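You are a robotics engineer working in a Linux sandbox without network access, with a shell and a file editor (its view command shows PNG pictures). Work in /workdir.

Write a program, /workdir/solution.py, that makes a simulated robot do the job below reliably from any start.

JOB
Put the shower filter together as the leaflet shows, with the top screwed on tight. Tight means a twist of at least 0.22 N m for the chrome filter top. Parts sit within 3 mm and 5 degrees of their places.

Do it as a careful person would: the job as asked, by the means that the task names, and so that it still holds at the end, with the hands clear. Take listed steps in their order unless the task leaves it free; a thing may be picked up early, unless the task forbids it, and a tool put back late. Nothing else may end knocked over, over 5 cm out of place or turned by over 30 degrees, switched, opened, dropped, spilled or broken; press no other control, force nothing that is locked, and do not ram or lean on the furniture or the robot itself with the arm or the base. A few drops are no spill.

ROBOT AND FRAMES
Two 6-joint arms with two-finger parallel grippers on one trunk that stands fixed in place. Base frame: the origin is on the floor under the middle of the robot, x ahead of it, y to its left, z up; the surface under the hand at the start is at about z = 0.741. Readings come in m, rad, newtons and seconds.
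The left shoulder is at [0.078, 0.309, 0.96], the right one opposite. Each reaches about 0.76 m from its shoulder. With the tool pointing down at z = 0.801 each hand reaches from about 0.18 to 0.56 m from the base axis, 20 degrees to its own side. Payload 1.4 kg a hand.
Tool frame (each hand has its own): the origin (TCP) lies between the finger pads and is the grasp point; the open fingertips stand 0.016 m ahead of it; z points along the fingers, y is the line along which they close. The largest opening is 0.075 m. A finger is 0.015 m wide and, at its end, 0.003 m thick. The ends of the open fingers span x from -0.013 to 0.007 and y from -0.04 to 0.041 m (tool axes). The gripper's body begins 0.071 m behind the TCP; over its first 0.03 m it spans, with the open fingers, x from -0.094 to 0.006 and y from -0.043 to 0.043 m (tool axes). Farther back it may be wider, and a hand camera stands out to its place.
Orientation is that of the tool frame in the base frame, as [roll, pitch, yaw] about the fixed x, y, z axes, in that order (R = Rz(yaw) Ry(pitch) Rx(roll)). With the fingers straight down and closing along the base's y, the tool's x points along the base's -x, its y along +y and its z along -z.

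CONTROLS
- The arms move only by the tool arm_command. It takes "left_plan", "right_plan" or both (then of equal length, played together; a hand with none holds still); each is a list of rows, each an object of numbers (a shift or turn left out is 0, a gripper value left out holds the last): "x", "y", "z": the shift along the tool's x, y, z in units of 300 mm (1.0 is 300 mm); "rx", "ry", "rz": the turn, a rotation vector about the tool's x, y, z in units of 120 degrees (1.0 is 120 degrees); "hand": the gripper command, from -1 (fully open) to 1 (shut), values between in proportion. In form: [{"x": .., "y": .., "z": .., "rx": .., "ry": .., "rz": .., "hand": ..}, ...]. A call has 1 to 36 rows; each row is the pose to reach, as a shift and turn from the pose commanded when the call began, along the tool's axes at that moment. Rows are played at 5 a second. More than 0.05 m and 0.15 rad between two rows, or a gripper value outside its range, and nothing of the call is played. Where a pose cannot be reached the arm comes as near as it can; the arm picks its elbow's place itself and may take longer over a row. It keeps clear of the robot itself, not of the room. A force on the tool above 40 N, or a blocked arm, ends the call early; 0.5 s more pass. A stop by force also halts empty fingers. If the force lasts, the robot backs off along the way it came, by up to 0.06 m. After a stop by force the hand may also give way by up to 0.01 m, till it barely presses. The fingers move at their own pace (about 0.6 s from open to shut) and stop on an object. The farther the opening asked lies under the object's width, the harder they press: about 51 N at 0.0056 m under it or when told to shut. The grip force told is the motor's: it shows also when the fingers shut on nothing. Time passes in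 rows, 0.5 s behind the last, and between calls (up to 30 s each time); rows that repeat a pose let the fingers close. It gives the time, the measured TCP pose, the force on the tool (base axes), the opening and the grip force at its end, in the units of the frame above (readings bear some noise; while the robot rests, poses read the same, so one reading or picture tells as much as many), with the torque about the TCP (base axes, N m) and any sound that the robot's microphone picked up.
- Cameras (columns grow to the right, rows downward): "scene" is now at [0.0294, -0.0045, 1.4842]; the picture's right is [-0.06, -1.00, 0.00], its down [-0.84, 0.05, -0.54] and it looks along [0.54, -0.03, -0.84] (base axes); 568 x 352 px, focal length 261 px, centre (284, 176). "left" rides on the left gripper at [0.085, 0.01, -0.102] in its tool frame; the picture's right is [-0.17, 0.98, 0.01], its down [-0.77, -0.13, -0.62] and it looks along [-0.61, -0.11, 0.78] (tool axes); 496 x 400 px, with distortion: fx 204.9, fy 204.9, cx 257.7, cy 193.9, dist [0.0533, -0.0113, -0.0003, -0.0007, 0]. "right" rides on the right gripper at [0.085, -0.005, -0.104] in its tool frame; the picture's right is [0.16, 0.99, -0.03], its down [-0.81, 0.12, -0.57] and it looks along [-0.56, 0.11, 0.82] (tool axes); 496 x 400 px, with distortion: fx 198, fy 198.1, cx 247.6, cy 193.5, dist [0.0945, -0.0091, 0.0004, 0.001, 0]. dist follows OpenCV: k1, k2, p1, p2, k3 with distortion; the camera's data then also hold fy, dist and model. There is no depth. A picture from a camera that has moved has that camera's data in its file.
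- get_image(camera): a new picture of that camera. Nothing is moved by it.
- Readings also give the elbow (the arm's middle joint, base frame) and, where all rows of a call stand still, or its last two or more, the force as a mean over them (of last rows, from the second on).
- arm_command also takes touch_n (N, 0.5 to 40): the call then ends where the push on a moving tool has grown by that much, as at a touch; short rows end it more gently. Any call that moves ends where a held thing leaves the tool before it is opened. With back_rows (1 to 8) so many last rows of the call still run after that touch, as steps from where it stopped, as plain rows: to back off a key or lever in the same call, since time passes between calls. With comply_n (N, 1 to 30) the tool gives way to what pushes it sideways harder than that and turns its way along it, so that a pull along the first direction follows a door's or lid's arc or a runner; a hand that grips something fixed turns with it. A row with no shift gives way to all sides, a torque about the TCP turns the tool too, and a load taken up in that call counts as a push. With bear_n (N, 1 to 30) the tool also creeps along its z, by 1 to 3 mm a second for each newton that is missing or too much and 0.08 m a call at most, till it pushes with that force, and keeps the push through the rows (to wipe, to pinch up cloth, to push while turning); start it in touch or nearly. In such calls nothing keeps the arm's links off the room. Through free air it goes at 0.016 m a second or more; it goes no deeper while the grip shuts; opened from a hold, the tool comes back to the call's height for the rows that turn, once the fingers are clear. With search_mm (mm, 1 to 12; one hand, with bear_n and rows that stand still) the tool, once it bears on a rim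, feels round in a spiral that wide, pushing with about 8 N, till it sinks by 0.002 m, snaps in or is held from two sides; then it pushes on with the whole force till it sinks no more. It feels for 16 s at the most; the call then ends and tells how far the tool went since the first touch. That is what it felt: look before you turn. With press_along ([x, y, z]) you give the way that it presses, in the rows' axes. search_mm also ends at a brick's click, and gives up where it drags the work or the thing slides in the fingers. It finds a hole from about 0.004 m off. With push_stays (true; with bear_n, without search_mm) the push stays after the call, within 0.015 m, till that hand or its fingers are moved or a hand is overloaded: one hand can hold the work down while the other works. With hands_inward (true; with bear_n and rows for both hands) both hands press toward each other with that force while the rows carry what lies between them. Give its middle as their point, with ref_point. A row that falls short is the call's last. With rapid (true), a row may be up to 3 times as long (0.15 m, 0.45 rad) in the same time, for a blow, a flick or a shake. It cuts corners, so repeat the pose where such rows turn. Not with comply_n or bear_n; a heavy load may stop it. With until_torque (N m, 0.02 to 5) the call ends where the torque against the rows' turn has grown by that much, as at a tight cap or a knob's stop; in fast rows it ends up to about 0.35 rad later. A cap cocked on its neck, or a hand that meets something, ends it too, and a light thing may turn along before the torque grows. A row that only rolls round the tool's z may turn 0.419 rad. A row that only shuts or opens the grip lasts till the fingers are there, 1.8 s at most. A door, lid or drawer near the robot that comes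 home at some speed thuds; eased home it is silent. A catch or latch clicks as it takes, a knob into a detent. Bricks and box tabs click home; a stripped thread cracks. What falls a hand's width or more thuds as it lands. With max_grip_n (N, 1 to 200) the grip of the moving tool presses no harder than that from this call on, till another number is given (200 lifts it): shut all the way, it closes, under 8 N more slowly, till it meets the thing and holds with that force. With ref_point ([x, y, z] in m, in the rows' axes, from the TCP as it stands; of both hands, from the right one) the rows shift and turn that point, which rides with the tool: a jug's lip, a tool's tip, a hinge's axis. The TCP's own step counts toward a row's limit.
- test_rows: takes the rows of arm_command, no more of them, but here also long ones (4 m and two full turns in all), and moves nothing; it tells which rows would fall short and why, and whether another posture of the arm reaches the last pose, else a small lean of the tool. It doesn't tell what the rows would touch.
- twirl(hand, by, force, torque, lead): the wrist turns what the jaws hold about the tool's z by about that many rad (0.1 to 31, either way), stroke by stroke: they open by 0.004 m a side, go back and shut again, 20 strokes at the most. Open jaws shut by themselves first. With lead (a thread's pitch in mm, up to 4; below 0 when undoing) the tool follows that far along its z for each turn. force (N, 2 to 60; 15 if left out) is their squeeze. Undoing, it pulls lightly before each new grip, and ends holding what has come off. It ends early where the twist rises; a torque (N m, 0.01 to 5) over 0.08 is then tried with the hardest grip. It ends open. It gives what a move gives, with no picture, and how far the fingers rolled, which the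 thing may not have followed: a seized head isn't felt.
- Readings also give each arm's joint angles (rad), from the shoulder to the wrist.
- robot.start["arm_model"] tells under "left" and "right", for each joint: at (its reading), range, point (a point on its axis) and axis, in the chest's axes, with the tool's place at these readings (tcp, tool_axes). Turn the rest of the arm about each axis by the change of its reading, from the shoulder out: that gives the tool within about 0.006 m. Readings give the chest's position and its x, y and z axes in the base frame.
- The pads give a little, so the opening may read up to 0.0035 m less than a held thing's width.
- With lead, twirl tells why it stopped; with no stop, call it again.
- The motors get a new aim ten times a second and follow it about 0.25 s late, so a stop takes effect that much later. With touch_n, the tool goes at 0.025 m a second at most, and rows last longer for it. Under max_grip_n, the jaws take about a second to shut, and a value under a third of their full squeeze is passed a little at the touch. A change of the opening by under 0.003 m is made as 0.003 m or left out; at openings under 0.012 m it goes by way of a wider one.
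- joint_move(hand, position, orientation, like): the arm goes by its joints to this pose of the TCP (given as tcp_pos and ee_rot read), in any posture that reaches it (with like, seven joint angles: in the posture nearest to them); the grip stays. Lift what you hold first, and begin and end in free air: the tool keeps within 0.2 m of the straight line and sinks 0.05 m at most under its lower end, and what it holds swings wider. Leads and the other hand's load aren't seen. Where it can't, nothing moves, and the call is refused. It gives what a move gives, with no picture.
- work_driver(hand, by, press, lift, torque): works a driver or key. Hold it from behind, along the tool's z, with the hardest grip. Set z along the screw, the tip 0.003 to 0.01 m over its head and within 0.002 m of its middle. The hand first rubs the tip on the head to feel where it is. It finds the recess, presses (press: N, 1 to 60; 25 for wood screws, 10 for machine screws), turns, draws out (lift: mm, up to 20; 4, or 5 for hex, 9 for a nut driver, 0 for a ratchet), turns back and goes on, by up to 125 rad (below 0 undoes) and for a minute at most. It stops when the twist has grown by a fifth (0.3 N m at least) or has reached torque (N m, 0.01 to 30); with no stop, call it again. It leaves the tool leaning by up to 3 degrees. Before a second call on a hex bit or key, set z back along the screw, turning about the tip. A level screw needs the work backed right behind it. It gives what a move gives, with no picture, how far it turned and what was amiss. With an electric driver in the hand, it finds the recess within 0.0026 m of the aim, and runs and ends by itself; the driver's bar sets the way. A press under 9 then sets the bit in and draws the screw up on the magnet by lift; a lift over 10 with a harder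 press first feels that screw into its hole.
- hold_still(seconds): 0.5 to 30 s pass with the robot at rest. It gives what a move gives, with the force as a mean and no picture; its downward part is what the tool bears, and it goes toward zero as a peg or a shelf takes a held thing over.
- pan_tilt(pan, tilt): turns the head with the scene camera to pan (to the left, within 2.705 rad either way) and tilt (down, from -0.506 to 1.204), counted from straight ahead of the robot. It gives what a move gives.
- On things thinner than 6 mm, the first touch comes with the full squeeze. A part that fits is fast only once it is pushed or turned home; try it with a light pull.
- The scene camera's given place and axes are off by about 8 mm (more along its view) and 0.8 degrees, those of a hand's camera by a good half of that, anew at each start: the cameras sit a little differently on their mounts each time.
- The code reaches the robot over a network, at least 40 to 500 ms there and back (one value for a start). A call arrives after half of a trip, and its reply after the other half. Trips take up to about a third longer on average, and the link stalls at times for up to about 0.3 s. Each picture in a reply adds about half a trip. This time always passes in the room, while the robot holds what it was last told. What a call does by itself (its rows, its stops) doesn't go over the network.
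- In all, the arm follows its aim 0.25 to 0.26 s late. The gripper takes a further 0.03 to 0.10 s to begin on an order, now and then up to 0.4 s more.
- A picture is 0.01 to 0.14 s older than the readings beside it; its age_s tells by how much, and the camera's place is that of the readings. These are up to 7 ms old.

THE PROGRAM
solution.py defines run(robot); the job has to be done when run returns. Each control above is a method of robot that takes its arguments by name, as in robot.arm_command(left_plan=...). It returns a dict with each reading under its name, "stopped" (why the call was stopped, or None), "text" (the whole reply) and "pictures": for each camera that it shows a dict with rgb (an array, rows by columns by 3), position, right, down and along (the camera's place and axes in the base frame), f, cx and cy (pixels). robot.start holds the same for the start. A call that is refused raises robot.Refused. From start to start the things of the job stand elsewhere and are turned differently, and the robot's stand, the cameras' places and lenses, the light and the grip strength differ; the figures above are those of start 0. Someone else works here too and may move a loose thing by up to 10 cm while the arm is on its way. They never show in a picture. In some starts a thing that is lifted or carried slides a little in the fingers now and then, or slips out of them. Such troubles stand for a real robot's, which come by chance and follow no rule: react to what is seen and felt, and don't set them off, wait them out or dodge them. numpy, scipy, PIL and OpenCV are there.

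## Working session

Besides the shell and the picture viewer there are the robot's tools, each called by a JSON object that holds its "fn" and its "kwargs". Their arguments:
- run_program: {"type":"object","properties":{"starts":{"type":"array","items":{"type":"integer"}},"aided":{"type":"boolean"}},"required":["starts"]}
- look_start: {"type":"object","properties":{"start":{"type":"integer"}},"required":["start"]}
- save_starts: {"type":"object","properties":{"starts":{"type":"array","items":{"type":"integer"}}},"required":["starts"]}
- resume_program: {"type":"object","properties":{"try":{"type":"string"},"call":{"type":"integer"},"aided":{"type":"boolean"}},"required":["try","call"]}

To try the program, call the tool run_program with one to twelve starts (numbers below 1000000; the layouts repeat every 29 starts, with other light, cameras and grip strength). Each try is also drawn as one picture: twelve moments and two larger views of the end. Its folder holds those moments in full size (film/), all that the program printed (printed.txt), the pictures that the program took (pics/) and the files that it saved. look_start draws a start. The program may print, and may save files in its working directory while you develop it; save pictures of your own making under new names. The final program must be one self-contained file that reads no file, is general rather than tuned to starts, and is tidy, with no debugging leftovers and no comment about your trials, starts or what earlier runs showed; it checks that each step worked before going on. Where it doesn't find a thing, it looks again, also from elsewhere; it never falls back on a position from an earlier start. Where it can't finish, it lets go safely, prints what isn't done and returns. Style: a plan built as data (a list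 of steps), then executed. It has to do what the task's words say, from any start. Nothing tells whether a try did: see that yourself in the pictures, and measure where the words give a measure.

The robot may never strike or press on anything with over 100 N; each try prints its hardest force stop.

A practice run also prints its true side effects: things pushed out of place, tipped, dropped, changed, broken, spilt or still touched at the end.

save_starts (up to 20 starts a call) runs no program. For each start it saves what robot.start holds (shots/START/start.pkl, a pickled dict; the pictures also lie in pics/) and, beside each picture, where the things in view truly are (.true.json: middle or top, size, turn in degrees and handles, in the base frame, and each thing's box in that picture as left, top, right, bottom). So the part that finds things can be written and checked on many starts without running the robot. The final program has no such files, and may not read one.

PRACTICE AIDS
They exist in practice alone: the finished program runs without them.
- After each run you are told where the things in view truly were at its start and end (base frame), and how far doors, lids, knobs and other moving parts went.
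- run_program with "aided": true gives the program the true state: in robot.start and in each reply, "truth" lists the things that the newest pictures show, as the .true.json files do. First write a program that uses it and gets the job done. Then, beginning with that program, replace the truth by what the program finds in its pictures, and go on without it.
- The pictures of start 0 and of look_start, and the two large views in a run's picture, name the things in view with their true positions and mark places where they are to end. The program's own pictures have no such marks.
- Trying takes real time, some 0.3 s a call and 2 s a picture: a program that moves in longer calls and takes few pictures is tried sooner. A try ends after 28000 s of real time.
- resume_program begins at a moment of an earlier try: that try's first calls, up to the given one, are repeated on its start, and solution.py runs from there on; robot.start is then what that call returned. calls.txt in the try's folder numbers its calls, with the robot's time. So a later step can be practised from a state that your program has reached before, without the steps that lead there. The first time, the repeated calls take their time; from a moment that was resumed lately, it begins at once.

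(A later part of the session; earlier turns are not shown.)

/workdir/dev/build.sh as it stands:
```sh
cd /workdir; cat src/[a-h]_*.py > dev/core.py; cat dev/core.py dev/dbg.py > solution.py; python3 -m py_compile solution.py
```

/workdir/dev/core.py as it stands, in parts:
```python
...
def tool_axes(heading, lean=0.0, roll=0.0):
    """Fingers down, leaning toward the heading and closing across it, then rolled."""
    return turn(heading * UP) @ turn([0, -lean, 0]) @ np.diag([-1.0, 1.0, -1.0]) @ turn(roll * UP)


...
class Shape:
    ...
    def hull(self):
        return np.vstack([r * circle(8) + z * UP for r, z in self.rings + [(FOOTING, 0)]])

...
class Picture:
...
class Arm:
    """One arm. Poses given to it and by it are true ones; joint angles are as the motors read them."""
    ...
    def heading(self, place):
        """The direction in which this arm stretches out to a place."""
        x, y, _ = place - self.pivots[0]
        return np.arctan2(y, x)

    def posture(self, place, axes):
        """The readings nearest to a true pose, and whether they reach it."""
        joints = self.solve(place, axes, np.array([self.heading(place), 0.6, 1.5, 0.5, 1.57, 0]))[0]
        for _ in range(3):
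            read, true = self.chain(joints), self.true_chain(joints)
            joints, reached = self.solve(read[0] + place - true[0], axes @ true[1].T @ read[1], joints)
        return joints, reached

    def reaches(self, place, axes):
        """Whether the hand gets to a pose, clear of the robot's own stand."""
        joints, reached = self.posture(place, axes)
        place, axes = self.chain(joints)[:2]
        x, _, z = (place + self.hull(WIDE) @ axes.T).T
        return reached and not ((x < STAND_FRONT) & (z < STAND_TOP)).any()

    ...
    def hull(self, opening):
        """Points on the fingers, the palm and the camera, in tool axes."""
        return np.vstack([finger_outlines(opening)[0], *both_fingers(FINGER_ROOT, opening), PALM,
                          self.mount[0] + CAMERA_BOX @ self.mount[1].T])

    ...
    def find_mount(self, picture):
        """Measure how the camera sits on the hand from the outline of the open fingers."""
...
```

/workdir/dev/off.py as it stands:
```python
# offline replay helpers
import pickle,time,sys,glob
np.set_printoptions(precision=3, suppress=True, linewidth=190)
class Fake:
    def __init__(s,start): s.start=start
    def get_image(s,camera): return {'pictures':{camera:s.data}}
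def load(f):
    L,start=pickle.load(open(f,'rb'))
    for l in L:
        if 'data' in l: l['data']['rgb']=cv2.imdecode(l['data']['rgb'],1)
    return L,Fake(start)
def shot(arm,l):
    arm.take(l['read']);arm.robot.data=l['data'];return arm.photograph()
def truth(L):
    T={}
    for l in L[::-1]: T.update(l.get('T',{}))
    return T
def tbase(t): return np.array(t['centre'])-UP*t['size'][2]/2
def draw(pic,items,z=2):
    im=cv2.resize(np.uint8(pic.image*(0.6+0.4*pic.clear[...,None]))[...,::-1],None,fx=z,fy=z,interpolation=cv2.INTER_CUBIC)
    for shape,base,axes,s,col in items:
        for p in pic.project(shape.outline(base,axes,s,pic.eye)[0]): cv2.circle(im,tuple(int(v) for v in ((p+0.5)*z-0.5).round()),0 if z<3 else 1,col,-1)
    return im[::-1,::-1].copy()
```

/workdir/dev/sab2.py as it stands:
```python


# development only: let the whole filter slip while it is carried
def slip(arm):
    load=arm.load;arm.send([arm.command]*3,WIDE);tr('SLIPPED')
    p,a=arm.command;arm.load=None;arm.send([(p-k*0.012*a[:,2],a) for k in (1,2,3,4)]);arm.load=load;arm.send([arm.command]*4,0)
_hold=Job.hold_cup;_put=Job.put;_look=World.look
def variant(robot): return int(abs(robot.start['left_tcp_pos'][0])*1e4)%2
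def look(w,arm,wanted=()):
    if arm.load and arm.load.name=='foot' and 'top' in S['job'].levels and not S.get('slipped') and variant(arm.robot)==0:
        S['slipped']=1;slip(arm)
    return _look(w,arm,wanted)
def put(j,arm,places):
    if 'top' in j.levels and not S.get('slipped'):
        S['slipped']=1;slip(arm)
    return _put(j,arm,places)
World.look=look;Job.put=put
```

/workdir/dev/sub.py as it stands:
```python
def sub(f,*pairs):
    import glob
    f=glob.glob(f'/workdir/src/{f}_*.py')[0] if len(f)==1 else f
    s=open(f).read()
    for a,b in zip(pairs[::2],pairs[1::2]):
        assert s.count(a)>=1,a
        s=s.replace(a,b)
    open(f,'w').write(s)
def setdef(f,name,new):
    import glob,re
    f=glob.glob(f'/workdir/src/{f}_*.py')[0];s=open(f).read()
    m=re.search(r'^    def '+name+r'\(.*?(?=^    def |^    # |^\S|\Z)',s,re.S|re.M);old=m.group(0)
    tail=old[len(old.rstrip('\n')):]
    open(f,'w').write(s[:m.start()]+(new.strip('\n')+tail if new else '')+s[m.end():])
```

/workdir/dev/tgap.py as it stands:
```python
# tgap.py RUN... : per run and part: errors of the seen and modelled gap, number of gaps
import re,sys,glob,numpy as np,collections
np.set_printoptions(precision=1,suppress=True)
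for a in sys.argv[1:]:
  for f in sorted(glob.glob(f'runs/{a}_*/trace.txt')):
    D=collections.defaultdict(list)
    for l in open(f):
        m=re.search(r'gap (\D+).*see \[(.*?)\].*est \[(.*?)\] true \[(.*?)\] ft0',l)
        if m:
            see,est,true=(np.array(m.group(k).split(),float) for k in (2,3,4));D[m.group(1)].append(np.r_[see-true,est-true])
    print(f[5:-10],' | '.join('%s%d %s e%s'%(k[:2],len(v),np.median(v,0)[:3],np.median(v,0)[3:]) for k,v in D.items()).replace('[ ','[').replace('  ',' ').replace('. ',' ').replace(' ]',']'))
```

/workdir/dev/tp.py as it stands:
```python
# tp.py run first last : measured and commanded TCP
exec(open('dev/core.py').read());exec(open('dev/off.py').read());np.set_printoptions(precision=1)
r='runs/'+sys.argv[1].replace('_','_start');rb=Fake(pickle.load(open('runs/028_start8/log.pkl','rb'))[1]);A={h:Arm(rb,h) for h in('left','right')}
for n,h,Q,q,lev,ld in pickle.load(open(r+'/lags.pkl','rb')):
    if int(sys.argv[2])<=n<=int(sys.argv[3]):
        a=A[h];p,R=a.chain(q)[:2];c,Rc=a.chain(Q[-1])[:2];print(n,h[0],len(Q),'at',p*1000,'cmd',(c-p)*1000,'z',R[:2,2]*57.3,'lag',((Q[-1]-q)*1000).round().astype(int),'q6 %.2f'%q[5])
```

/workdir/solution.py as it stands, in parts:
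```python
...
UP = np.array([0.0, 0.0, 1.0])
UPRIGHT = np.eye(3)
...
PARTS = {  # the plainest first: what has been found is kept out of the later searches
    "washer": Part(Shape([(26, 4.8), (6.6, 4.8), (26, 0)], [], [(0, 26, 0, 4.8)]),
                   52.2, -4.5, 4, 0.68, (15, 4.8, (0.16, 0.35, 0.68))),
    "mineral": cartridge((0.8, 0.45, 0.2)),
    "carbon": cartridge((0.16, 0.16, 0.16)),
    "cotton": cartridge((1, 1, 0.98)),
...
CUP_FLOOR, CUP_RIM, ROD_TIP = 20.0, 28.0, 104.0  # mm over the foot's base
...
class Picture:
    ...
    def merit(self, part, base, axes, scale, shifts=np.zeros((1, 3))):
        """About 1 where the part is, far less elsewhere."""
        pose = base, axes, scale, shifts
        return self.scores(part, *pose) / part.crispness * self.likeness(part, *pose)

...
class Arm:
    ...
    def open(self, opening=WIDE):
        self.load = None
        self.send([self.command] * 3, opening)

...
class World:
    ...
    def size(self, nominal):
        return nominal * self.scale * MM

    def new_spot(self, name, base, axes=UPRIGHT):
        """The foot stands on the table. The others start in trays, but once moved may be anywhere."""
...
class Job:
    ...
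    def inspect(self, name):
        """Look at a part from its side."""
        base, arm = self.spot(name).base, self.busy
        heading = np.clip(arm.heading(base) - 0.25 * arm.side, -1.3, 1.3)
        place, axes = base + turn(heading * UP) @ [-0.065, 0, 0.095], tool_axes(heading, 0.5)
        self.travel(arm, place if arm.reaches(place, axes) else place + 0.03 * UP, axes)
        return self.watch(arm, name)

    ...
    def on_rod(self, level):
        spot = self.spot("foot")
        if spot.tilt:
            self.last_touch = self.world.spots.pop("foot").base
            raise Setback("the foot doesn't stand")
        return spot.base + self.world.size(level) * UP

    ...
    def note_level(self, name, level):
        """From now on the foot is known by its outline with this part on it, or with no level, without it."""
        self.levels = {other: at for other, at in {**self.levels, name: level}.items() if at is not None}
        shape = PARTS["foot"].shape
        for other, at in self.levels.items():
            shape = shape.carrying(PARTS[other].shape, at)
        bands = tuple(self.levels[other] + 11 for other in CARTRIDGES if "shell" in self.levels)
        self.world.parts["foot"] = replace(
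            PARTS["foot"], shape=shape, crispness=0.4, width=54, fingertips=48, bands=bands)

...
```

```bash
cd /workdir; export OMP_NUM_THREADS=1; timeout 300 python3 dev/tgap.py 047; awk '/SLIPPED/{f=1} f' runs/047_start10/trace.txt | cut -c1-200 | head -70
```

```text
047_start10 wa7 [0.1 0.4 0.2] e[0.6 -1  1] | mi5 [-0.5 0.2 0.1] e[0 0.3 0.7] | co5 [0.1 0.1 0.4] e[-0.2 1  0.8] | ca4 [0.4 1.2 -0.2] e[0.2 1.9 1.2] | st5 [0.2 1 1.1] e[1.2 -0.6 0.9] | to7 [0.7 0.7 -0.4] e[1.7 0.8 -2.1]
047_start11 wa5 [0.2 -0.1 0.8] e[1.6 -0.2 0.1] | mi6 [0.6 0.6 -0.6] e[0.4 0.5 3.2] | co10 [0.4 0.6 0.8] e[-0.3 1.2 3.3] | ca5 [0 0.6 0] e[1 0.2 1.5] | st7 [0.6 0.7 3.1] e[0.9 -0.5 4.4] | to5 [2  1 -0.8] e[3.2 1.6 -1.2]
047_start12 wa9 [-0.1 0.3 1.9] e[2.2 0.4 0.8] | co4 [0.9 0.3 -0.9] e[-0.6 2.5 1.2] | ca6 [0.2 0.2 0.1] e[-0.2 0.5 -0.1] | mi4 [0.3 0.5 -0.8] e[-0.7 0.6 0.4] | st7 [0.4 0 1.3] e[1 -0.9 1.4] | to9 [0.7 1.2 0.4] e[1.3 0.2 -0.9]
047_start13 wa5 [0 -0.2 0.7] e[1.6 0.5 0.7] | ca4 [0.2 0.6 -0.1] e[0.1 0.7 2.6] | mi6 [-0.2 0.2 0.1] e[-0.1 0.6 1.7] | co6 [0.3 0.4 -0.4] e[0.6 0.8 1.1] | st9 [0.3 0.5 2.5] e[1.1 0 1.5] | to6 [0.7 1.2 -0.1] e[1.6 1.1 -1.2]
047_start14 wa6 [0.7 -0.1 0.6] e[1.6 0.5 0.6] | mi5 [0 0.3 0.8] e[-0.7 0.7 0.7] | co8 [-0.2 0.8 0.1] e[-0.4 1.3 0.9] | ca6 [-0.2 0.3 0.1] e[-0.3 2  1] | st4 [0.3 0.9 2] e[1.7 0.3 0.9] | to4 [0.5 1.6 0.9] e[1.2 1.9 -1.1]
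047_start15 wa6 [0.3 0.1 0.9] e[0.9 -0.4 1.9] | co4 [-0  0.5 -0.8] e[-0 -0.2 2.6] | ca6 [0.4 -0.4 -0.5] e[1.4 -0.1 1.3] | mi5 [0.2 0.4 -0.7] e[1 0.5 1.7] | st8 [0.8 -0.3 2.4] e[1.9 -0.9 2] | to5 [0.5 0.1 0] e[1.3 -0.8 0.2]
047_start16 wa6 [-0.1 -0.3 1.9] e[1.2 -1  2.8] | co5 [-0.5 -0.1 1.1] e[-0.5 -0.6 2.2] | ca5 [0.7 0.8 0.4] e[1 0.8 2] | mi5 [1  0.5 -0.1] e[0.3 0.9 2.2] | st7 [0.2 0.7 3.3] e[0.5 -1  2.7] | to4 [1.1 1.7 0.3] e[1.4 0.6 0]
047_start17 wa5 [0.1 -0.2 1.5] e[1 -0.2 0.6] | ca6 [-0.7 0.3 -0.2] e[-0  0 -0.6] | mi7 [-0.3 0.4 0.2] e[-0.6 1.2 0.4] | co7 [-0.6 0.9 -0.7] e[-0.7 0.9 -0.1] | st4 [0.1 0.2 0.1] e[-0 -0.3 0.9] | to5 [0.5 1.2 -1] e[0.1 1.1 -1.8]
521 SLIPPED
523 SETBACK the foot slipped out of the fingers foo[316. -16. 734.] t0 y59.0
523 recover
530 look r s0.935
532 look r s0.935
534 look r s0.935
534 ident foot [260. -110.] 3 m71 [305.5 -23.5 764.5] t89 T [302. -78. 762.] t90
536 look r s0.935
538 look r s0.935
540 look r s0.935
540 ident foot [330. -30.] 3 m29 [344.2 -37.8 761.3] t59 T [302. -78. 762.] t90
542 look r s0.935
544 look r s0.935
546 look r s0.935
546 ident foot [260. -50.] 3 m62 [308.5 -28.9 768.4] t89 T [302. -78. 762.] t90
546 lift foot
548 look r sta124 s0.935
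549 reach [-1.8 -0.1 0.6] [-1.6 -0.1 -3.5]
550 look r sta123 s0.935
552 reach [-0.5 0.3 0.5] [-2. 0.2 -3.1]
553 reach [-0.3 -0.7 0.3] [-2.2 -0.4 -2.9]
554 look r sta126 s0.935
557 shut 54.6 34.0
557 SETBACK the right fingers didn't get the hold they should
557 recover
559 lift foot
561 look r sta126 s0.935
562 reach [-0.9 0.3 1.4] [-0.8 0.2 -2.8]
563 look r sta118 s0.935
565 reach [-1.8 -0.6 -0.1] [-2.3 -0.3 -2.9]
566 reach [0.3 -0.2 -0.5] [-2. -0.4 -3.3]
567 look r sta124 s0.935
570 shut 54.7 32.5
570 SETBACK the right fingers didn't get the hold they should
570 recover
572 lift foot
574 look r sta119 s0.935
575 reach [-1.5 -0.1 1.6] [-1.2 -0.1 -2.6]
576 look r sta104 s0.935
578 reach [-0.6 -0. 1.] [-1.7 -0.1 -1.7]
579 reach [-1. -0.1 -0.] [-2.6 -0.2 -1.7]
580 look r sta121 s0.935
583 shut 54.1 36.7
583 SETBACK the right fingers didn't get the hold they should
583 recover
585 lift foot
587 look r sta124 s0.935
588 reach [-1.6 0.3 1.] [-1.3 0.3 -3.1]
589 look r sta120 s0.935
591 reach [-1.4 -0.8 0.2] [-2.5 -0.4 -2.9]
592 reach [-0.3 -0.2 0.4] [-2.7 -0.5 -2.6]
593 look r sta132 s0.935
596 shut 54.8 38.5
596 SETBACK the right fingers didn't get the hold they should
596 recover
598 lift foot
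600 look r sta125 s0.935
601 reach [-1.6 0.2 0.9] [-1.4 0.2 -3.2]
602 look r sta124 s0.935
604 reach [-0.5 -0.7 0.7] [-1.8 -0.5 -2.6]
605 reach [0.5 -0.4 -0.5] [-1.4 -0.8 -3.]
606 look r sta130 s0.935
609 shut 54.3 38.5
609 SETBACK the right fingers didn't get the hold they should
609 recover
611 lift foot
613 look r sta127 s0.935
614 reach [-1.9 0.3 0.7] [-1.6 0.3 -3.4]
615 look r sta123 s0.935
617 reach [-1. -0.4 0.4] [-2.5 -0.1 -3.1]
```

```bash
cd /workdir && awk '/SLIPPED/{f=1} f' runs/047_start17/trace.txt | cut -c1-200 | head -60
```

```text
452 SLIPPED
454 SETBACK the foot slipped out of the fingers foo[321. -8. 742.] t0 y-152.0
454 recover
461 look r s0.961
463 look r s0.961
465 look r s0.961
465 ident foot [250. -70.] 3 m56 [256.9 -49.8 778.2] t92 T [273. -98. 771.] t90
467 look r s0.961
469 look r s0.961
471 look r s0.961
471 ident foot [300. -10.] 3 m18 [261.1 -11.6 760.4] t39 T [273. -98. 771.] t90
473 look r s0.961
475 look r s0.961
477 look r s0.961
477 ident foot [250. -130.] 3 m64 [256.4 -43. 766.9] t90 T [273. -98. 771.] t90
477 lift foot
479 look r sta101 s0.961
481 reach [0.5 0.5 2.6] [-2.3 1.4 -0.7]
482 look r sta102 s0.961
484 reach [-0.1 -0.4 -2.8] [-2.3 1. -3.]
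485 reach [-0.5 -0.2 0.6] [-2.8 0.9 -2.5]
486 look r sta110 s0.961
489 shut 54.3 37.7
490 rise [-2.3 -5.5 14.5]
491 look r sta108 sta108 s0.961 L[-44.3 0.7 56.3] op54.3 t88.0/T88
491 put
493 look r sta110 sta110 s0.961 L[-44.2 0.6 56.5] op54.3 t12.4/T13
494 reach [-7.7 -5.3 4.5] [-6.5 -4.5 -0.2]
497 > stopped in row 2 (right hand): the force on the tool passed its limit at 40 N (the readings are from after the stop); the commanded pose is now the measured one
497 SETBACK stopped in row 2 (right hand): the force on the tool passed its limit at 40 N (the readings are from after the stop); the commanded pose is now the measured one top[-11. -4. 83.] t13 y125.
497 recover
501 look r s0.961
503 look r s0.961
505 look r s0.961
505 ident foot [254.3 -46.] 3 m14 [253.1 6.2 751.3] t40 T [326. -151. 794.] t0
509 look r s0.961
511 look r s0.961
513 look r s0.961
513 ident foot [300. -10.] 3 m11 [316.5 44.3 748.9] t39 T [326. -151. 794.] t0
515 look r s0.961
517 look r s0.961
519 look r s0.961
519 ident foot [290. -140.] 3 m115 [325.6 -147.4 740.9] t0 T [326. -151. 794.] t0
521 look r sta115 s0.960
522 reach [-0.7 -1.4 0.1] [-0.6 -1.2 -3.9]
523 look r sta110 s0.960
524 reach [-0.6 -0.9 -0.2] [-1.1 -2. -4.1]
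525 reach [0.4 0.4 0.8] [-0.8 -1.7 -3.5]
528 shut 56.8 49.9
529 rise [-3.2 -0.9 14.5]
531 look r sta93 sta95 s0.960 L[0.8 1. 101.] op56.8 t36.4/T36
532 hold_cup
534 reach [0.3 1.6 1.2] [1.1 4.1 -2.4]
537 reach [3.1 -1.7 2.1] [5.6 -0.7 1.1]
539 reach [-0.9 -0.6 -0.4] [4.8 -1.2 0.7]
540 reach [0.5 -0.3 0.5] [5.2 -1.4 1.1]
543 shut 58.3 50.4
543 wrench
544 q6 -1.45 lag 36 tq 0.30 [-2.6 -0.2 -2.9] [-2.0, -0.6, -2.4] 56.8
545 q6 -1.41 lag 43 tq 0.39 [-3. -0.5 -3.1] [-1.5, -0.5, -2.2] 56.8
```

```bash
cd /workdir && awk '/STEP tighten/{f=1} f' runs/047_start10/trace.txt | cut -c1-200 | head -32; echo; awk '/STEP tighten/{f=1} f' runs/047_start11/trace.txt | cut -c1-200 | grep -v "look r s1" | head -70
```

```text
481 STEP tighten the top clock 956 real 2170
486 look r sta121 s0.935
488 reach [0.6 0.6 2.7] [-0.6 -2. -2.7]
489 look r sta113 s0.935
490 reach [0.1 -0.7 -3.] [-0.5 -2.7 -5.2]
491 reach [-0.2 -0.9 -0.2] [-0.7 -3.4 -5.4]
494 shut 55.2 51.0
495 rise [-3.1 -1.5 11.3]
496 > stopped in row 6 (right hand): the held thing left the tool; the commanded pose is now the measured one
496 SETBACK the foot slipped out of the fingers foo[325. -33. 734.] t0 y64.0
496 recover
503 look r s0.935
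505 look r s0.935
507 look r s0.935
507 ident foot [330. -10.] 3 m126 [310.1 -10.8 740.] t0 T [316. -16. 784.] t0
509 look r sta118 s0.935
510 reach [-1.3 -0.8 -1.3] [-1.1 -0.6 -5.1]
511 look r sta118 s0.935
512 reach [-0.1 -0.2 -0.3] [-1.2 -0.8 -5.4]
515 reach [-0.4 0.3 1.1] [-1. 0.1 -2.1]
518 shut 55.0 51.3
519 rise [-3.2 -3.2 11.]
521 SLIPPED
523 SETBACK the foot slipped out of the fingers foo[316. -16. 734.] t0 y59.0
523 recover
530 look r s0.935
532 look r s0.935
534 look r s0.935
534 ident foot [260. -110.] 3 m71 [305.5 -23.5 764.5] t89 T [302. -78. 762.] t90
536 look r s0.935
538 look r s0.935
540 look r s0.935

514 STEP tighten the top clock 847 real 1916
519 look r sta133 s1.016
520 reach [0.7 0.2 -1.] [0.6 0.2 -4.8]
521 look r sta127 s1.016
522 reach [-0.7 -0.9 -1.1] [-0.1 -0.6 -5.8]
523 reach [0.7 0.4 0.8] [0.5 -0.3 -5.1]
526 shut 60.0 53.5
527 rise [-6.1 -6.2 8.3]
529 SLIPPED
531 SETBACK the foot slipped out of the fingers foo[314. -7. 745.] t0 y-9.0
531 recover
542 ident foot [340. -90.] 3 m72 [347.7 -29.2 774.3] t94 T [373. -81. 775.] t90
548 ident foot [350. -30.] 3 m30 [343.5 -18.5 762.8] t49 T [373. -81. 775.] t90
554 ident foot [280. -10.] 3 m25 [338.4 -44. 744.9] t20 T [373. -81. 775.] t90
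554 lift foot
556 look r sta89 s1.016
558 reach [-1.1 0.5 1.9] [-4.1 2.5 -3.]
559 look r sta87 s1.016
561 reach [0.7 -1.8 -1.5] [-3.5 0.9 -4.3]
564 reach [1.9 0.1 1.5] [0.8 1.3 -1.7]
565 look r sta129 s1.016
568 shut 53.4 30.5
569 rise [-4.9 -8.2 7.]
570 look r sta97 sta103 s1.016 L[-43.3 0.8 56.] op53.4 t88.9/T88
570 put
571 > stopped in row 9 (right hand): the held thing left the tool; the commanded pose is now the measured one
571 SETBACK the foot slipped out of the fingers foo[367. -90. 742.] t88 y-147.0
571 recover
579 ident foot [344.3 -28.3] 3 m16 [347.3 -22.7 760.] t28 T [306. -151. 775.] t90
587 ident foot [270. -120.] 3 m73 [285.3 -100.7 775.3] t90 T [306. -151. 775.] t90
593 ident foot [280. -180.] 3 m80 [285.6 -96. 768.7] t90 T [306. -151. 775.] t90
593 lift foot
595 look r sta83 s1.016
597 reach [-2.4 0.4 1.1] [0.1 -3. -2.1]
598 look r sta81 s1.016
600 reach [2.7 2.7 -5.2] [2.4 -0.7 -6.5]
603 reach [-0. -0.5 2.8] [0.3 1.1 1.2]
604 look r sta70 s1.016
607 shut 59.6 35.7
607 SETBACK the right fingers didn't get the hold they should
607 recover
609 lift foot
611 look r sta92 s1.016
613 reach [1.8 -0. 3.7] [-1.4 2.6 0.6]
614 look r sta99 s1.016
616 reach [-1.3 -2. -2.9] [-2.5 0.9 -1.9]
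618 reach [0.4 -0.5 -0.] [-2.4 -0.7 -2.8]
619 look r sta120 s1.016
622 shut 53.2 35.2
623 rise [0.6 -5.8 12.7]
624 look r sta110 sta58 s1.016 L[-44.3 0.2 57.3] op53.2 t89.1/T88
624 put
626 look r sta101 sta101 s1.016 L[-44.4 0.2 57.2] op53.2 t14.2/T14
627 reach [-9.5 -5.2 6.9] [-8.1 -4.5 1.8]
630 SETBACK the filter had fallen over
630 recover
638 ident foot [310. -150.] 3 m127 [310.9 -150.5 742.7] t0 T [316. -154. 798.] t0
640 look r sta119 s1.016
642 reach [0.6 0. 1.7] [-0.2 -1.7 -2.5]
643 look r sta122 s1.016
644 reach [0.1 -0.9 -1.6] [-0.1 -2.5 -3.9]
645 reach [0.6 -0.3 0.] [0.5 -2.8 -3.9]
648 shut 59.8 53.2
649 rise [-3.9 -2. 13.6]
651 look r sta112 sta114 s1.016 L[0.8 -0.1 104.9] op59.8 t36.5/T36
652 hold_cup
654 reach [4.7 -3. 5.3] [7. -4.2 4.7]
656 reach [0.8 -1.1 -0.6] [7.7 -5.2 4.2]
658 reach [0.9 -1. 0.3] [8.5 -6. 4.4]
659 reach [-0.9 0.1 -0.2] [7.7 -5.9 4.3]
```

```bash
cd /workdir && awk '/STEP stand the filter/{f=1} f' runs/047_start12/trace.txt | cut -c1-200 | grep -v -E "look r s[01]|reach" | head -70
```

```text
513 STEP stand the filter on the table clock 800 real 2132
514 SLIPPED
516 SETBACK the foot slipped out of the fingers foo[325. -40. 740.] t36 y3.0
516 recover
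528 ident foot [290. -120.] 3 m69 [301. -40.6 761.2] t88 T [315. -92. 764.] t90
534 ident foot [310. -20.] 3 m24 [304.7 -111.4 775.6] t79 T [315. -92. 764.] t90
540 ident foot [370. -30.] 3 m16 [409.8 -20.5 753.8] t9 T [315. -92. 764.] t90
540 lift foot
542 look r sta120 s0.960
544 look r sta120 s0.960
548 look r sta121 s0.960
551 shut 54.5 33.2
552 rise [-1.9 -1. 17.5]
553 look r sta56 sta129 s0.960 L[-20.9 0.5 69.] op52.8 t74.5/T76
553 put
554 > stopped in row 4 (right hand): the held thing left the tool; the commanded pose is now the measured one
554 SETBACK the foot slipped out of the fingers foo[312. -98. 728.] t76 y1.0
554 recover
562 ident foot [298.4 -42.5] 3 m15 [361. -74. 758.7] t40 T [363. -142. 764.] t90
570 ident foot [340. -120.] 3 m64 [346.1 -98.2 768.1] t86 T [363. -142. 764.] t90
576 ident foot [310. -20.] 3 m14 [374.8 60.1 764.] t61 T [363. -142. 764.] t90
582 ident foot [340. -180.] 3 m72 [345.7 -92.3 761.1] t88 T [363. -142. 764.] t90
582 lift foot
584 look r sta121 s0.960
587 look r sta114 s0.960
592 look r sta122 s0.960
595 shut 56.3 35.7
595 SETBACK the right fingers didn't get the hold they should
595 recover
597 lift foot
599 look r sta121 s0.960
601 look r sta120 s0.960
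605 look r sta119 s0.960
608 shut 56.0 34.9
608 SETBACK the right fingers didn't get the hold they should
608 recover
610 lift foot
612 look r sta122 s0.960
614 look r sta123 s0.960
620 look r sta121 s0.960
623 shut 56.3 36.8
623 SETBACK the right fingers didn't get the hold they should
623 recover
625 lift foot
627 look r sta120 s0.960
630 look r sta121 s0.960
636 look r sta122 s0.960
639 shut 55.1 31.6
639 SETBACK the right fingers didn't get the hold they should
639 recover
641 lift foot
643 look r sta120 s0.960
646 look r sta118 s0.960
650 look r sta120 s0.959
653 shut 54.2 33.8
654 rise [-2.8 -2.5 16.3]
655 look r sta84 sta125 s0.959 L[-25.6 0.4 69.5] op53.9 t76.8/T77
655 put
656 > stopped in row 5 (right hand): the held thing left the tool; the commanded pose is now the measured one
656 SETBACK the foot slipped out of the fingers foo[357. -147. 721.] t77 y-152.0
656 recover
664 ident foot [343.4 -92.6] 3 m22 [415.4 -134.4 758.9] t58 T [376. -180. 764.] t90
672 ident foot [350. -190.] 3 m82 [370.5 -132.2 764.6] t89 T [376. -180. 764.] t90
672 lift foot
674 look r sta126 s0.959
677 look r sta120 s0.959
682 look r sta126 s0.959
685 shut 55.7 30.3
685 SETBACK the right fingers didn't get the hold they should
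685 STEP let go clock 1328 real 3376
```

```bash
cd /workdir && cat dev/resume.py; python3 - <<'EOF'
exec(open('/workdir/dev/sub.py').read())
sub('g','width=54, fingertips=48','width=54, fingertips=38')
EOF
sh dev/build.sh; python3 dev/resume.py 047_12 513 12; cat dev/sab2.py >> solution.py; python3 -m py_compile solution.py
```

```text
# resume.py RUN CALL FIRST [LAST] [PATCH]
import sys,pickle,zlib,base64,os
os.system('sh dev/build.sh');a=sys.argv+['99',''][len(sys.argv)-4:]
s=pickle.load(open(f"runs/{a[1].replace('_','_start')}/states.pkl",'rb'))[int(a[2])]
open('solution.py','a').write(f"STATE={base64.b64encode(zlib.compress(s))!r}\nFROM={a[2]};FIRST={a[3]};LAST={a[4]};PATCH={a[5]!r}\n")
```

{"fn": "resume_program", "kwargs": {"try": "047_start12", "call": 513, "aided": true}}

```text
start 12: the program crashed; ended at 849 s after 18 calls; force stops 0; side effects: none; picture: runs/048_start12/film.png
truly, at the start (base frame, m): chrome filter foot middle [0.51, 0.035, 0.786], turned 110.0 degrees; blue sealing washer middle [0.527, -0.143, 0.751], turned -73.0 degrees; cotton cartridge middle [0.513, 0.218, 0.752], turned -150.0 degrees; carbon cartridge middle [0.459, 0.12, 0.752], turned -132.0 degrees; mineral cartridge middle [0.539, 0.146, 0.752], turned -174.0 degrees; clear filter shell middle [0.635, -0.147, 0.774], turned 174.0 degrees; chrome filter top middle [0.62, -0.22, 0.76], turned -2.0 degrees; blue cartridge tray middle [0.485, 0.181, 0.742], turned -75.0 degrees
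truly, at the end (base frame, m): chrome filter foot middle [0.315, -0.092, 0.764], turned 2.0 degrees; blue sealing washer middle [0.314, -0.062, 0.764], turned -178.0 degrees; cotton cartridge middle [0.315, -0.077, 0.764], turned 2.0 degrees; carbon cartridge middle [0.316, -0.098, 0.764], turned 2.0 degrees; mineral cartridge middle [0.316, -0.119, 0.764], turned 2.0 degrees; clear filter shell middle [0.315, -0.097, 0.764], turned 2.0 degrees; chrome filter top middle [0.317, -0.142, 0.764], turned 2.0 degrees; green filter tray middle [0.579, -0.189, 0.742], turned -84.0 degrees; blue cartridge tray middle [0.485, 0.181, 0.742], turned -75.0 degrees; filter leaflet middle [0.756, 0.076, 0.865], turned -76.0 degrees
stand the filter on the table: the foot slipped out of the fingers
stand the filter on the table: the foot is no longer where it was
Traceback (most recent call last):
  File "solution.py", line 1665, in run
    try: (resumed if 'STATE' in globals() else _run)(robot)
         ~~~~~~~~~~~~~~~~~~~~~~~~~~~~~~~~~~~~~~~~~~~^^^^^^^
  File "solution.py", line 1661, in resumed
    if not carry_out(job,*step): print('not done');return
           ~~~~~~~~~^^^^^^^^^^^
  File "solution.py", line 1639, in carry_out
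    tr('STEP',what,'clock %.0f'%S['spy'].last['clock'],'real %.0f'%(time.time()-T0));S['job']=job;save(job);return _carry(job,what,*a)
                                                                                                                   ~~~~~~^^^^^^^^^^^^^
  File "solution.py", line 1529, in carry_out
    action(job, *details)
    ~~~~~~^^^^^^^^^^^^^^^
  File "solution.py", line 1484, in set_down
    if self.thread_left() > 2.6:
       ~~~~~~~~~~~~~~~~^^
  File "solution.py", line 1403, in thread_left
    self.note_level("top", self.level_seen("top", self.levels["top"]) or TOP_LOOSE)
                                                  ~~~~~~~~~~~^^^^^^^
KeyError: 'top'
```

```bash
cd /workdir && python3 - <<'EOF'
exec(open('/workdir/dev/sub.py').read())
setdef('g','level_seen','''
    def level_seen(self, name, expected):
        """The level at which a part shows on the rod, or None."""
        known, rises = self.levels.get(name), np.arange(-8, ROD_TIP + 1 - expected, 0.5)
        self.note_level(name, expected)
        try:
            self.world.new_spot("foot", self.on_rod(0))
            picture = self.inspect("foot")
        finally:
            self.note_level(name, known)
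        merits = picture.merit(PARTS[name], self.on_rod(expected), UPRIGHT, self.world.scale,
                               self.world.size(rises)[:, None] * UP)
        self.note_level(name, expected + rises[merits.argmax()] if merits.max() > 0.3 else None)
        return self.levels.get(name)
''')
EOF
python3 dev/resume.py 047_12 513 12 99 "job.last_touch=np.array([0.31,-0.09,0.76])"; cat dev/sab2.py >> solution.py; python3 -m py_compile solution.py
```

```text
(no output)
```

{"fn": "resume_program", "kwargs": {"try": "047_start12", "call": 513, "aided": true}}

```text
start 12: the program ran to its end; ended at 1035 s after 81 calls; force stops 0; side effects: none; picture: runs/049_start12/film.png
truly, at the start (base frame, m): chrome filter foot middle [0.51, 0.035, 0.786], turned 110.0 degrees; blue sealing washer middle [0.527, -0.143, 0.751], turned -73.0 degrees; cotton cartridge middle [0.513, 0.218, 0.752], turned -150.0 degrees; carbon cartridge middle [0.459, 0.12, 0.752], turned -132.0 degrees; mineral cartridge middle [0.539, 0.146, 0.752], turned -174.0 degrees; clear filter shell middle [0.635, -0.147, 0.774], turned 174.0 degrees; chrome filter top middle [0.62, -0.22, 0.76], turned -2.0 degrees; blue cartridge tray middle [0.485, 0.181, 0.742], turned -75.0 degrees
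truly, at the end (base frame, m): chrome filter foot middle [0.241, -0.136, 0.764], turned 119.0 degrees; cotton cartridge middle [0.254, -0.128, 0.764], turned 119.0 degrees; carbon cartridge middle [0.236, -0.139, 0.764], turned 119.0 degrees; mineral cartridge middle [0.217, -0.149, 0.764], turned 119.0 degrees; clear filter shell middle [0.236, -0.139, 0.765], turned 119.0 degrees; chrome filter top middle [0.196, -0.16, 0.764], turned 119.0 degrees; filter leaflet middle [0.756, 0.076, 0.865], turned -76.0 degrees; green filter tray middle [0.579, -0.189, 0.742], turned -84.0 degrees; blue cartridge tray middle [0.485, 0.181, 0.742], turned -75.0 degrees
stand the filter on the table: the foot slipped out of the fingers
stand the filter on the table: the filter had fallen over
stand the filter on the table: the foot is no longer where it was
stand the filter on the table: the foot is no longer where it was
stand the filter on the table: the foot is no longer where it was
stand the filter on the table: the foot is no longer where it was
stand the filter on the table: the foot is no longer where it was
stand the filter on the table: the foot is no longer where it was
not done
```

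```bash
cd /workdir && cat runs/049_start12/trace.txt | cut -c1-200 | grep -v -E "look r s[01]" | head -70; python3 dev/tp.py 049_12 540 556
```

```text
513 STEP stand the filter on the table clock 800 real 19
514 SLIPPED
516 SETBACK the foot slipped out of the fingers foo[319. -45. 734.] t34 y2.0
516 recover
525 ident foot [310. -90.] 3 m61 [297.2 -44.3 763.6] t88 T [312. -92. 765.] t91
525 lift foot
527 look r sta121 s0.960
528 reach [-2.9 -1.3 -0.2] [-2.4 -1.1 -4.2]
529 look r sta121 s0.960
531 reach [-0.1 1.1 0.8] [-2.5 -0.2 -3.5]
532 reach [-0.5 0.5 0.2] [-3. 0.2 -3.3]
533 look r sta118 s0.960
536 shut 53.9 33.6
537 rise [-7. -7.8 12.3]
538 look r sta97 sta97 s0.960 L[-41.6 0.7 59.2] op53.9 t87.6/T88
538 put
540 look r sta128 sta128 s0.960 L[-41.6 0.7 59.2] op53.9 t11.5/T12
541 reach [-9.6 -5.8 6.4] [-8.2 -4.9 1.4]
544 SETBACK the filter had fallen over
544 recover
552 ident foot [310. -150.] 3 m17 [324.3 -102.1 756.3] t83 T [241. -136. 764.] t90
554 look r sta41 s0.960
556 look r sta103 s0.960
556 inspect foot
558 look r sta46 sta47 s0.960
558 SETBACK the foot is no longer where it was foo[241. -136. 725.] t90 y119.0
558 recover
560 ident foot [701.4 52.8] 0 m0 T [241. -136. 764.] t90
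562 look r sta41 s0.960
564 look r sta108 s0.960
564 inspect foot
566 look r sta43 sta45 s0.960
566 SETBACK the foot is no longer where it was foo[241. -136. 725.] t90 y119.0
566 recover
568 ident foot [702.5 51.9] 0 m0 T [241. -136. 764.] t90
570 look r sta39 s0.960
572 look r sta115 s0.960
572 inspect foot
574 look r sta47 sta49 s0.960
574 SETBACK the foot is no longer where it was foo[241. -136. 725.] t90 y119.0
574 recover
576 ident foot [704.4 52.4] 0 m0 T [241. -136. 764.] t90
578 look r sta38 s0.960
580 look r sta116 s0.960
580 inspect foot
582 look r sta67 s0.959
582 SETBACK the foot is no longer where it was foo[241. -136. 725.] t90 y119.0
582 recover
584 inspect foot
586 look r sta35 sta37 s0.959
586 SETBACK the foot is no longer where it was foo[241. -136. 725.] t90 y119.0
586 recover
588 ident foot [717. 68.5] 0 m0 T [241. -136. 764.] t90
590 look r sta37 s0.959
592 look r sta77 s0.959
592 inspect foot
594 look r sta43 sta50 s0.959
594 SETBACK the foot is no longer where it was foo[241. -136. 725.] t90 y119.0
594 END was[70. 73. 4.] t91 y-179.0 min[-24. -13. 15.] t90 y119.0 car[-5. -3. 10.] t90 y119.0 cot[13. 8. 10.] t90 y119.0 foo[241. -136. 725.] t90 y119.0 top[-45. -24. 3.] t90 y119.0 she[-5. -3. 7.] t9
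541 r 4 at [ 322.9 -142.   811. ] cmd [-10.   -6.    1.9] z [-22.2 -11.6] lag [ 2  9 11 35  7  8] q6 0.03
542 r 6 at [ 311.  -151.7  808.9] cmd [-6.2 -1.1 -4.6] z [-23.3 -13.1] lag [ 3 11 16 -5 -7  5] q6 0.04
543 r 2 at [ 311.3 -152.   809.3] cmd [-0.3  0.3 -0.4] z [-23.3 -13.1] lag [ 1  0  1 -1  0  1] q6 0.03
544 r 3 at [ 311.3 -152.   809.3] cmd [-0.3  0.3 -0.4] z [-23.3 -13.1] lag [ 1  0  1 -1 -1  0] q6 0.04
545 r 2 at [ 311.4 -152.2  809.2] cmd [-0.1  0.2  0.1] z [-23.3 -13.1] lag [1 0 0 0 0 0] q6 0.03
546 r 3 at [ 311.4 -152.2  809.2] cmd [-0.1  0.2  0.1] z [-23.3 -13.1] lag [1 0 0 0 0 0] q6 0.03
547 r 19 at [ 309.  -137.6  904.5] cmd [-0.7 -0.4 -0.2] z [20.2 -2.8] lag [  5 -12  14 -12   9   5] q6 0.88
549 r 10 at [ 348.2 -125.5  898.9] cmd [ 1.2  0.6 -2.1] z [2.6 1.9] lag [ -4  14 -10   4  -8  -4] q6 0.05
551 r 10 at [ 316.5 -156.8  905.3] cmd [ 0.1 -0.9 -0.8] z [ 6.2 20.5] lag [ -6 -11  16 -16  -8 -10] q6 -0.80
553 r 21 at [ 401.4 -193.   968.6] cmd [ 0.6 -2.8 -0.5] z [5.5 2.4] lag [-6  5 -4  5  6  7] q6 0.16
555 r 10 at [428.  -75.8 941.2] cmd [ 3.9  2.7 -1.5] z [ 9.6 -1.3] lag [  3  20 -26   4   6   2] q6 1.00
```

View /workdir/runs/049_start12/film.png

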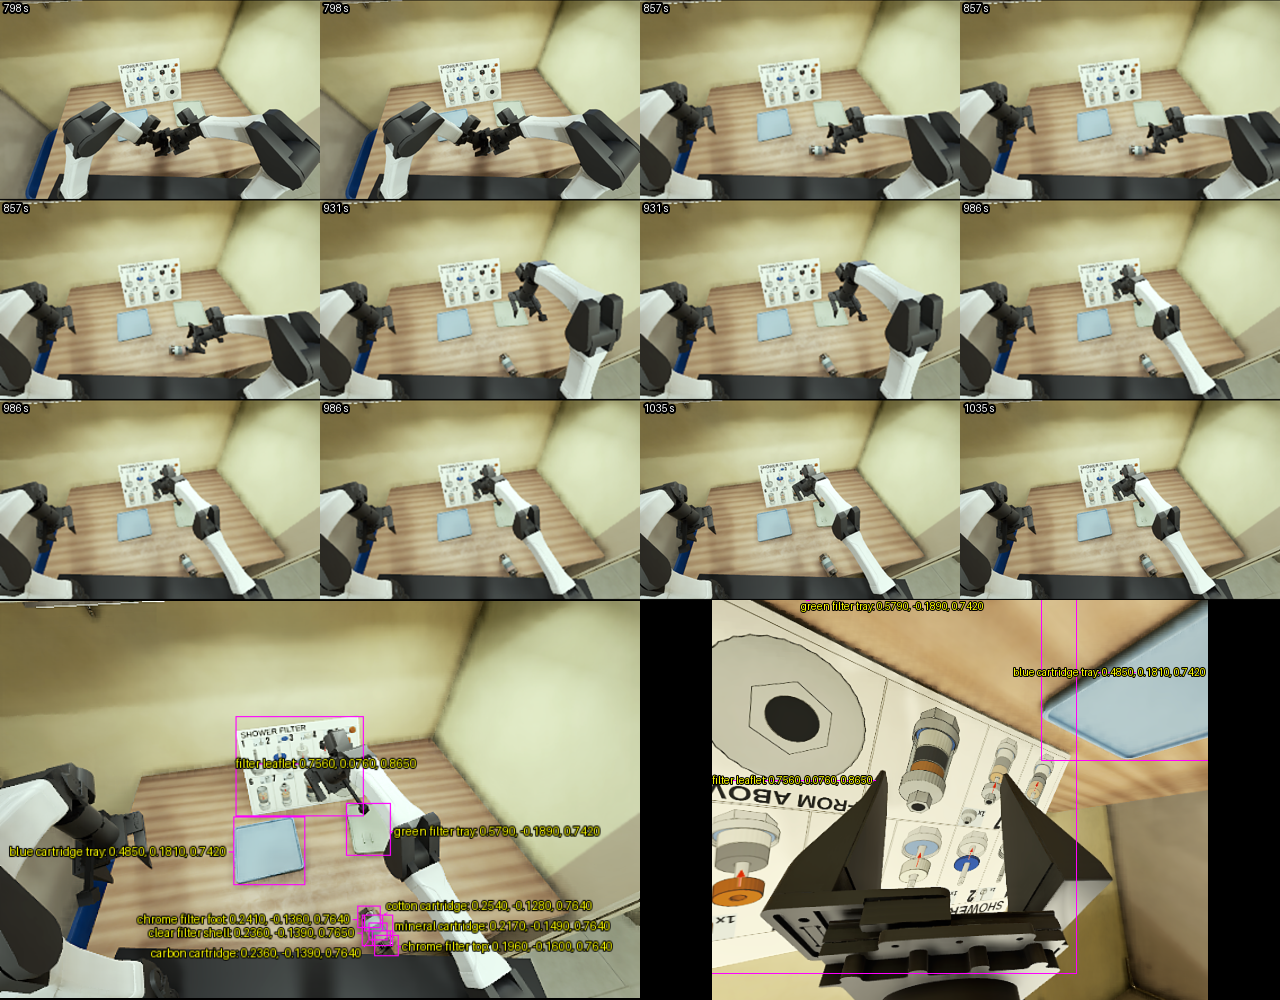

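```bash
cd /workdir && export OMP_NUM_THREADS=1; sh dev/build.sh; cat > /tmp/t.py <<'EOF'
import pickle,sys
exec(open('dev/core.py').read())
class R: pass
r=R();r.start=pickle.load(open('shots/33/start.pkl','rb'))
a=Arm(r,'right');a.find_mount(Picture(r.start['pictures']['right']))
print(a.limits)
for x,y in [(0.325,0),(0.29,0),(0.31,-0.15),(0.325,-0.11),(0.31,-0.2),(0.28,-0.2),(0.35,-0.3),(0.3,-0.3)]:
    o=[]
    for lean in (-0.55,-0.65,-0.72,-0.8):
        p=np.array([x,y,0.741+0.07]);ax=tool_axes(a.heading(p),lean);q,ok=a.posture(p,ax)
        o.append((lean,bool(a.reaches(p,ax)),round(float((p+a.hull(0.054)@ax.T)[:,2].min()-0.741),3)))
    print(x,y,o,q.round(2))
EOF
python3 /tmp/t.py; grep -h "filter leaflet" -A12 shots/*/pics/000_scene.true.json | head -30
```

```text
[[-2.53309 -1.48589  0.28491 -1.48589  0.08491 -2.00949]
 [ 2.96942  2.00949  2.80433  1.48589  3.05669  2.00949]]
0.325 0 [(-0.55, False, 0.055), (-0.65, False, 0.055), (-0.72, False, 0.056), (-0.8, False, 0.048)] [0.85 1.16 0.81 1.49 1.57 0.  ]
0.29 0 [(-0.55, False, 0.055), (-0.65, False, 0.055), (-0.72, False, 0.056), (-0.8, False, 0.048)] [0.92 1.13 0.91 1.49 1.57 0.  ]
0.31 -0.15 [(-0.55, True, 0.055), (-0.65, False, 0.055), (-0.72, False, 0.056), (-0.8, False, 0.048)] [ 0.54  1.03  1.27  1.49  1.57 -0.  ]
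0.325 -0.11 [(-0.55, False, 0.055), (-0.65, False, 0.055), (-0.72, False, 0.056), (-0.8, False, 0.048)] [ 0.62  1.06  1.13  1.49  1.57 -0.  ]
0.31 -0.2 [(-0.55, True, 0.055), (-0.65, True, 0.055), (-0.72, False, 0.056), (-0.8, False, 0.048)] [ 0.38  1.02  1.35  1.49  1.57 -0.  ]
0.28 -0.2 [(-0.55, True, 0.055), (-0.65, True, 0.055), (-0.72, True, 0.056), (-0.8, False, 0.048)] [ 0.43  1.01  1.44  1.49  1.57 -0.  ]
0.35 -0.3 [(-0.55, True, 0.055), (-0.65, False, 0.055), (-0.72, False, 0.056), (-0.8, False, 0.048)] [-0.    1.03  1.27  1.49  1.57 -0.  ]
0.3 -0.3 [(-0.55, True, 0.055), (-0.65, True, 0.055), (-0.72, True, 0.056), (-0.8, True, 0.048)] [-0.    1.01  1.45  1.49  1.57 -0.  ]
{"time_s": 0.0, "things": [{"name": "chrome filter foot", "centre": [0.436, 0.085, 0.798], "size": [0.059, 0.059, 0.102], "yaw": 76.0, "tilt": 0, "foot_top_z": [0.747, 0.849], "box": [316, 206, 332, 227]}, {"name": "blue sealing washer", "centre": [0.435, -0.03, 0.762], "size": [0.051, 0.051, 0.005], "yaw": -51.0, "tilt": 0, "foot_top_z": [0.759, 0.764], "box": [347, 227, 362, 241]}, {"name": "mineral cartridge", "centre": [0.421, 0.274, 0.763], "size": [0.043, 0.043, 0.021], "yaw": 37.0, "tilt": 0, "foot_top_z": [0.753, 0.774], "box": [270, 195, 282, 208]}, {"name": "cotton cartridge", "centre": [0.386, 0.363, 0.763], "size": [0.043, 0.043, 0.021], "yaw": 149.0, "tilt": 0, "foot_top_z": [0.753, 0.774], "box": [245, 193, 257, 205]}, {"name": "carbon cartridge", "centre": [0.488, 0.348, 0.763], "size": [0.043, 0.043, 0.021], "yaw": 176.0, "tilt": 0, "foot_top_z": [0.753, 0.774], "box": [265, 177, 273, 188]}, {"name": "clear filter shell", "centre": [0.503, -0.032, 0.785], "size": [0.051, 0.051, 0.065], "yaw": 115.0, "tilt": 0, "foot_top_z": [0.753, 0.817], "box": [353, 204, 372, 225]}, {"name":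 "chrome filter top", "centre": [0.551, -0.097, 0.771], "size": [0.058, 0.058, 0.036], "yaw": -16.0, "tilt": 0, "foot_top_z": [0.753, 0.789], "box": [373, 208, 390, 224]}, {"name": "blue cartridge tray", "centre": [0.431, 0.333, 0.753], "size": [0.184, 0.184, 0.013], "yaw": -64.0, "tilt": 0, "foot_top_z": [0.747, 0.759], "box": [237, 175, 288, 217]}, {"name": "filter leaflet", "centre": [0.719, 0.134, 0.876], "size": [0.409, 0.188, 0.258], "yaw": -88.0, "tilt": 0, "foot_top_z": [0.747, 1.005], "box": [285, 95, 413, 198]}, {"name": "green filter tray", "centre": [0.491, -0.063, 0.753], "size": [0.184, 0.184, 0.013], "yaw": -73.0, "tilt": 0, "foot_top_z": [0.747, 0.759], "box": [341, 200, 397, 256]}]}
--
{"time_s": 0.0, "things": [{"name": "chrome filter foot", "centre": [0.497, -0.124, 0.793], "size": [0.06, 0.06, 0.104], "yaw": 75.0, "tilt": 0, "foot_top_z": [0.741, 0.845], "box": [308, 155, 327, 182]}, {"name": "blue sealing washer", "centre": [0.426, -0.207, 0.756], "size": [0.052, 0.052, 0.005], "yaw": -116.0, "tilt": 0, "foot_top_z": [0.754, 0.759], "box": [338, 184, 356, 200]}, {"name": "carbon cartridge", "centre": [0.596, 0.097, 0.758], "size": [0.044, 0.044, 0.021], "yaw": 177.0, "tilt": 0, "foot_top_z": [0.747, 0.769], "box": [241, 142, 255, 157]}, {"name": "mineral cartridge", "centre": [0.499, 0.116, 0.758], "size": [0.044, 0.044, 0.021], "yaw": 47.0, "tilt": 0, "foot_top_z": [0.747, 0.769], "box": [233, 167, 248, 182]}, {"name": "cotton cartridge", "centre": [0.568, 0.19, 0.758], "size": [0.044, 0.044, 0.021], "yaw": 151.0, "tilt": 0, "foot_top_z": [0.747, 0.769], "box": [212, 150, 227, 164]}, {"name": "clear filter shell", "centre": [0.512, -0.241, 0.78], "size": [0.052, 0.052, 0.066], "yaw": 169.0, "tilt": 0, "foot_top_z": [0.747, 0.813], "box": [345, 154,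 366, 177]}, {"name": "chrome filter top", "centre": [0.47, -0.305, 0.766], "size": [0.059, 0.059, 0.037], "yaw": -33.0, "tilt": 0, "foot_top_z": [0.747, 0.784], "box": [366, 170, 386, 188]}, {"name": "green filter tray", "centre": [0.461, -0.262, 0.748], "size": [0.194, 0.194, 0.012], "yaw": -103.0, "tilt": 0, "foot_top_z": [0.741, 0.754], "box": [328, 154, 395, 216]}, {"name": "blue cartridge tray", "centre": [0.534, 0.161, 0.748], "size": [0.194, 0.194, 0.012], "yaw": -87.0, "tilt": 0, "foot_top_z": [0.741, 0.754], "box": [195, 141, 259, 195]}, {"name": "filter leaflet", "centre": [0.734, -0.009, 0.864], "size": [0.388, 0.178, 0.245], "yaw": -99.0, "tilt": 0, "foot_top_z": [0.741, 0.986], "box": [218, 47, 346, 146]}]}
```

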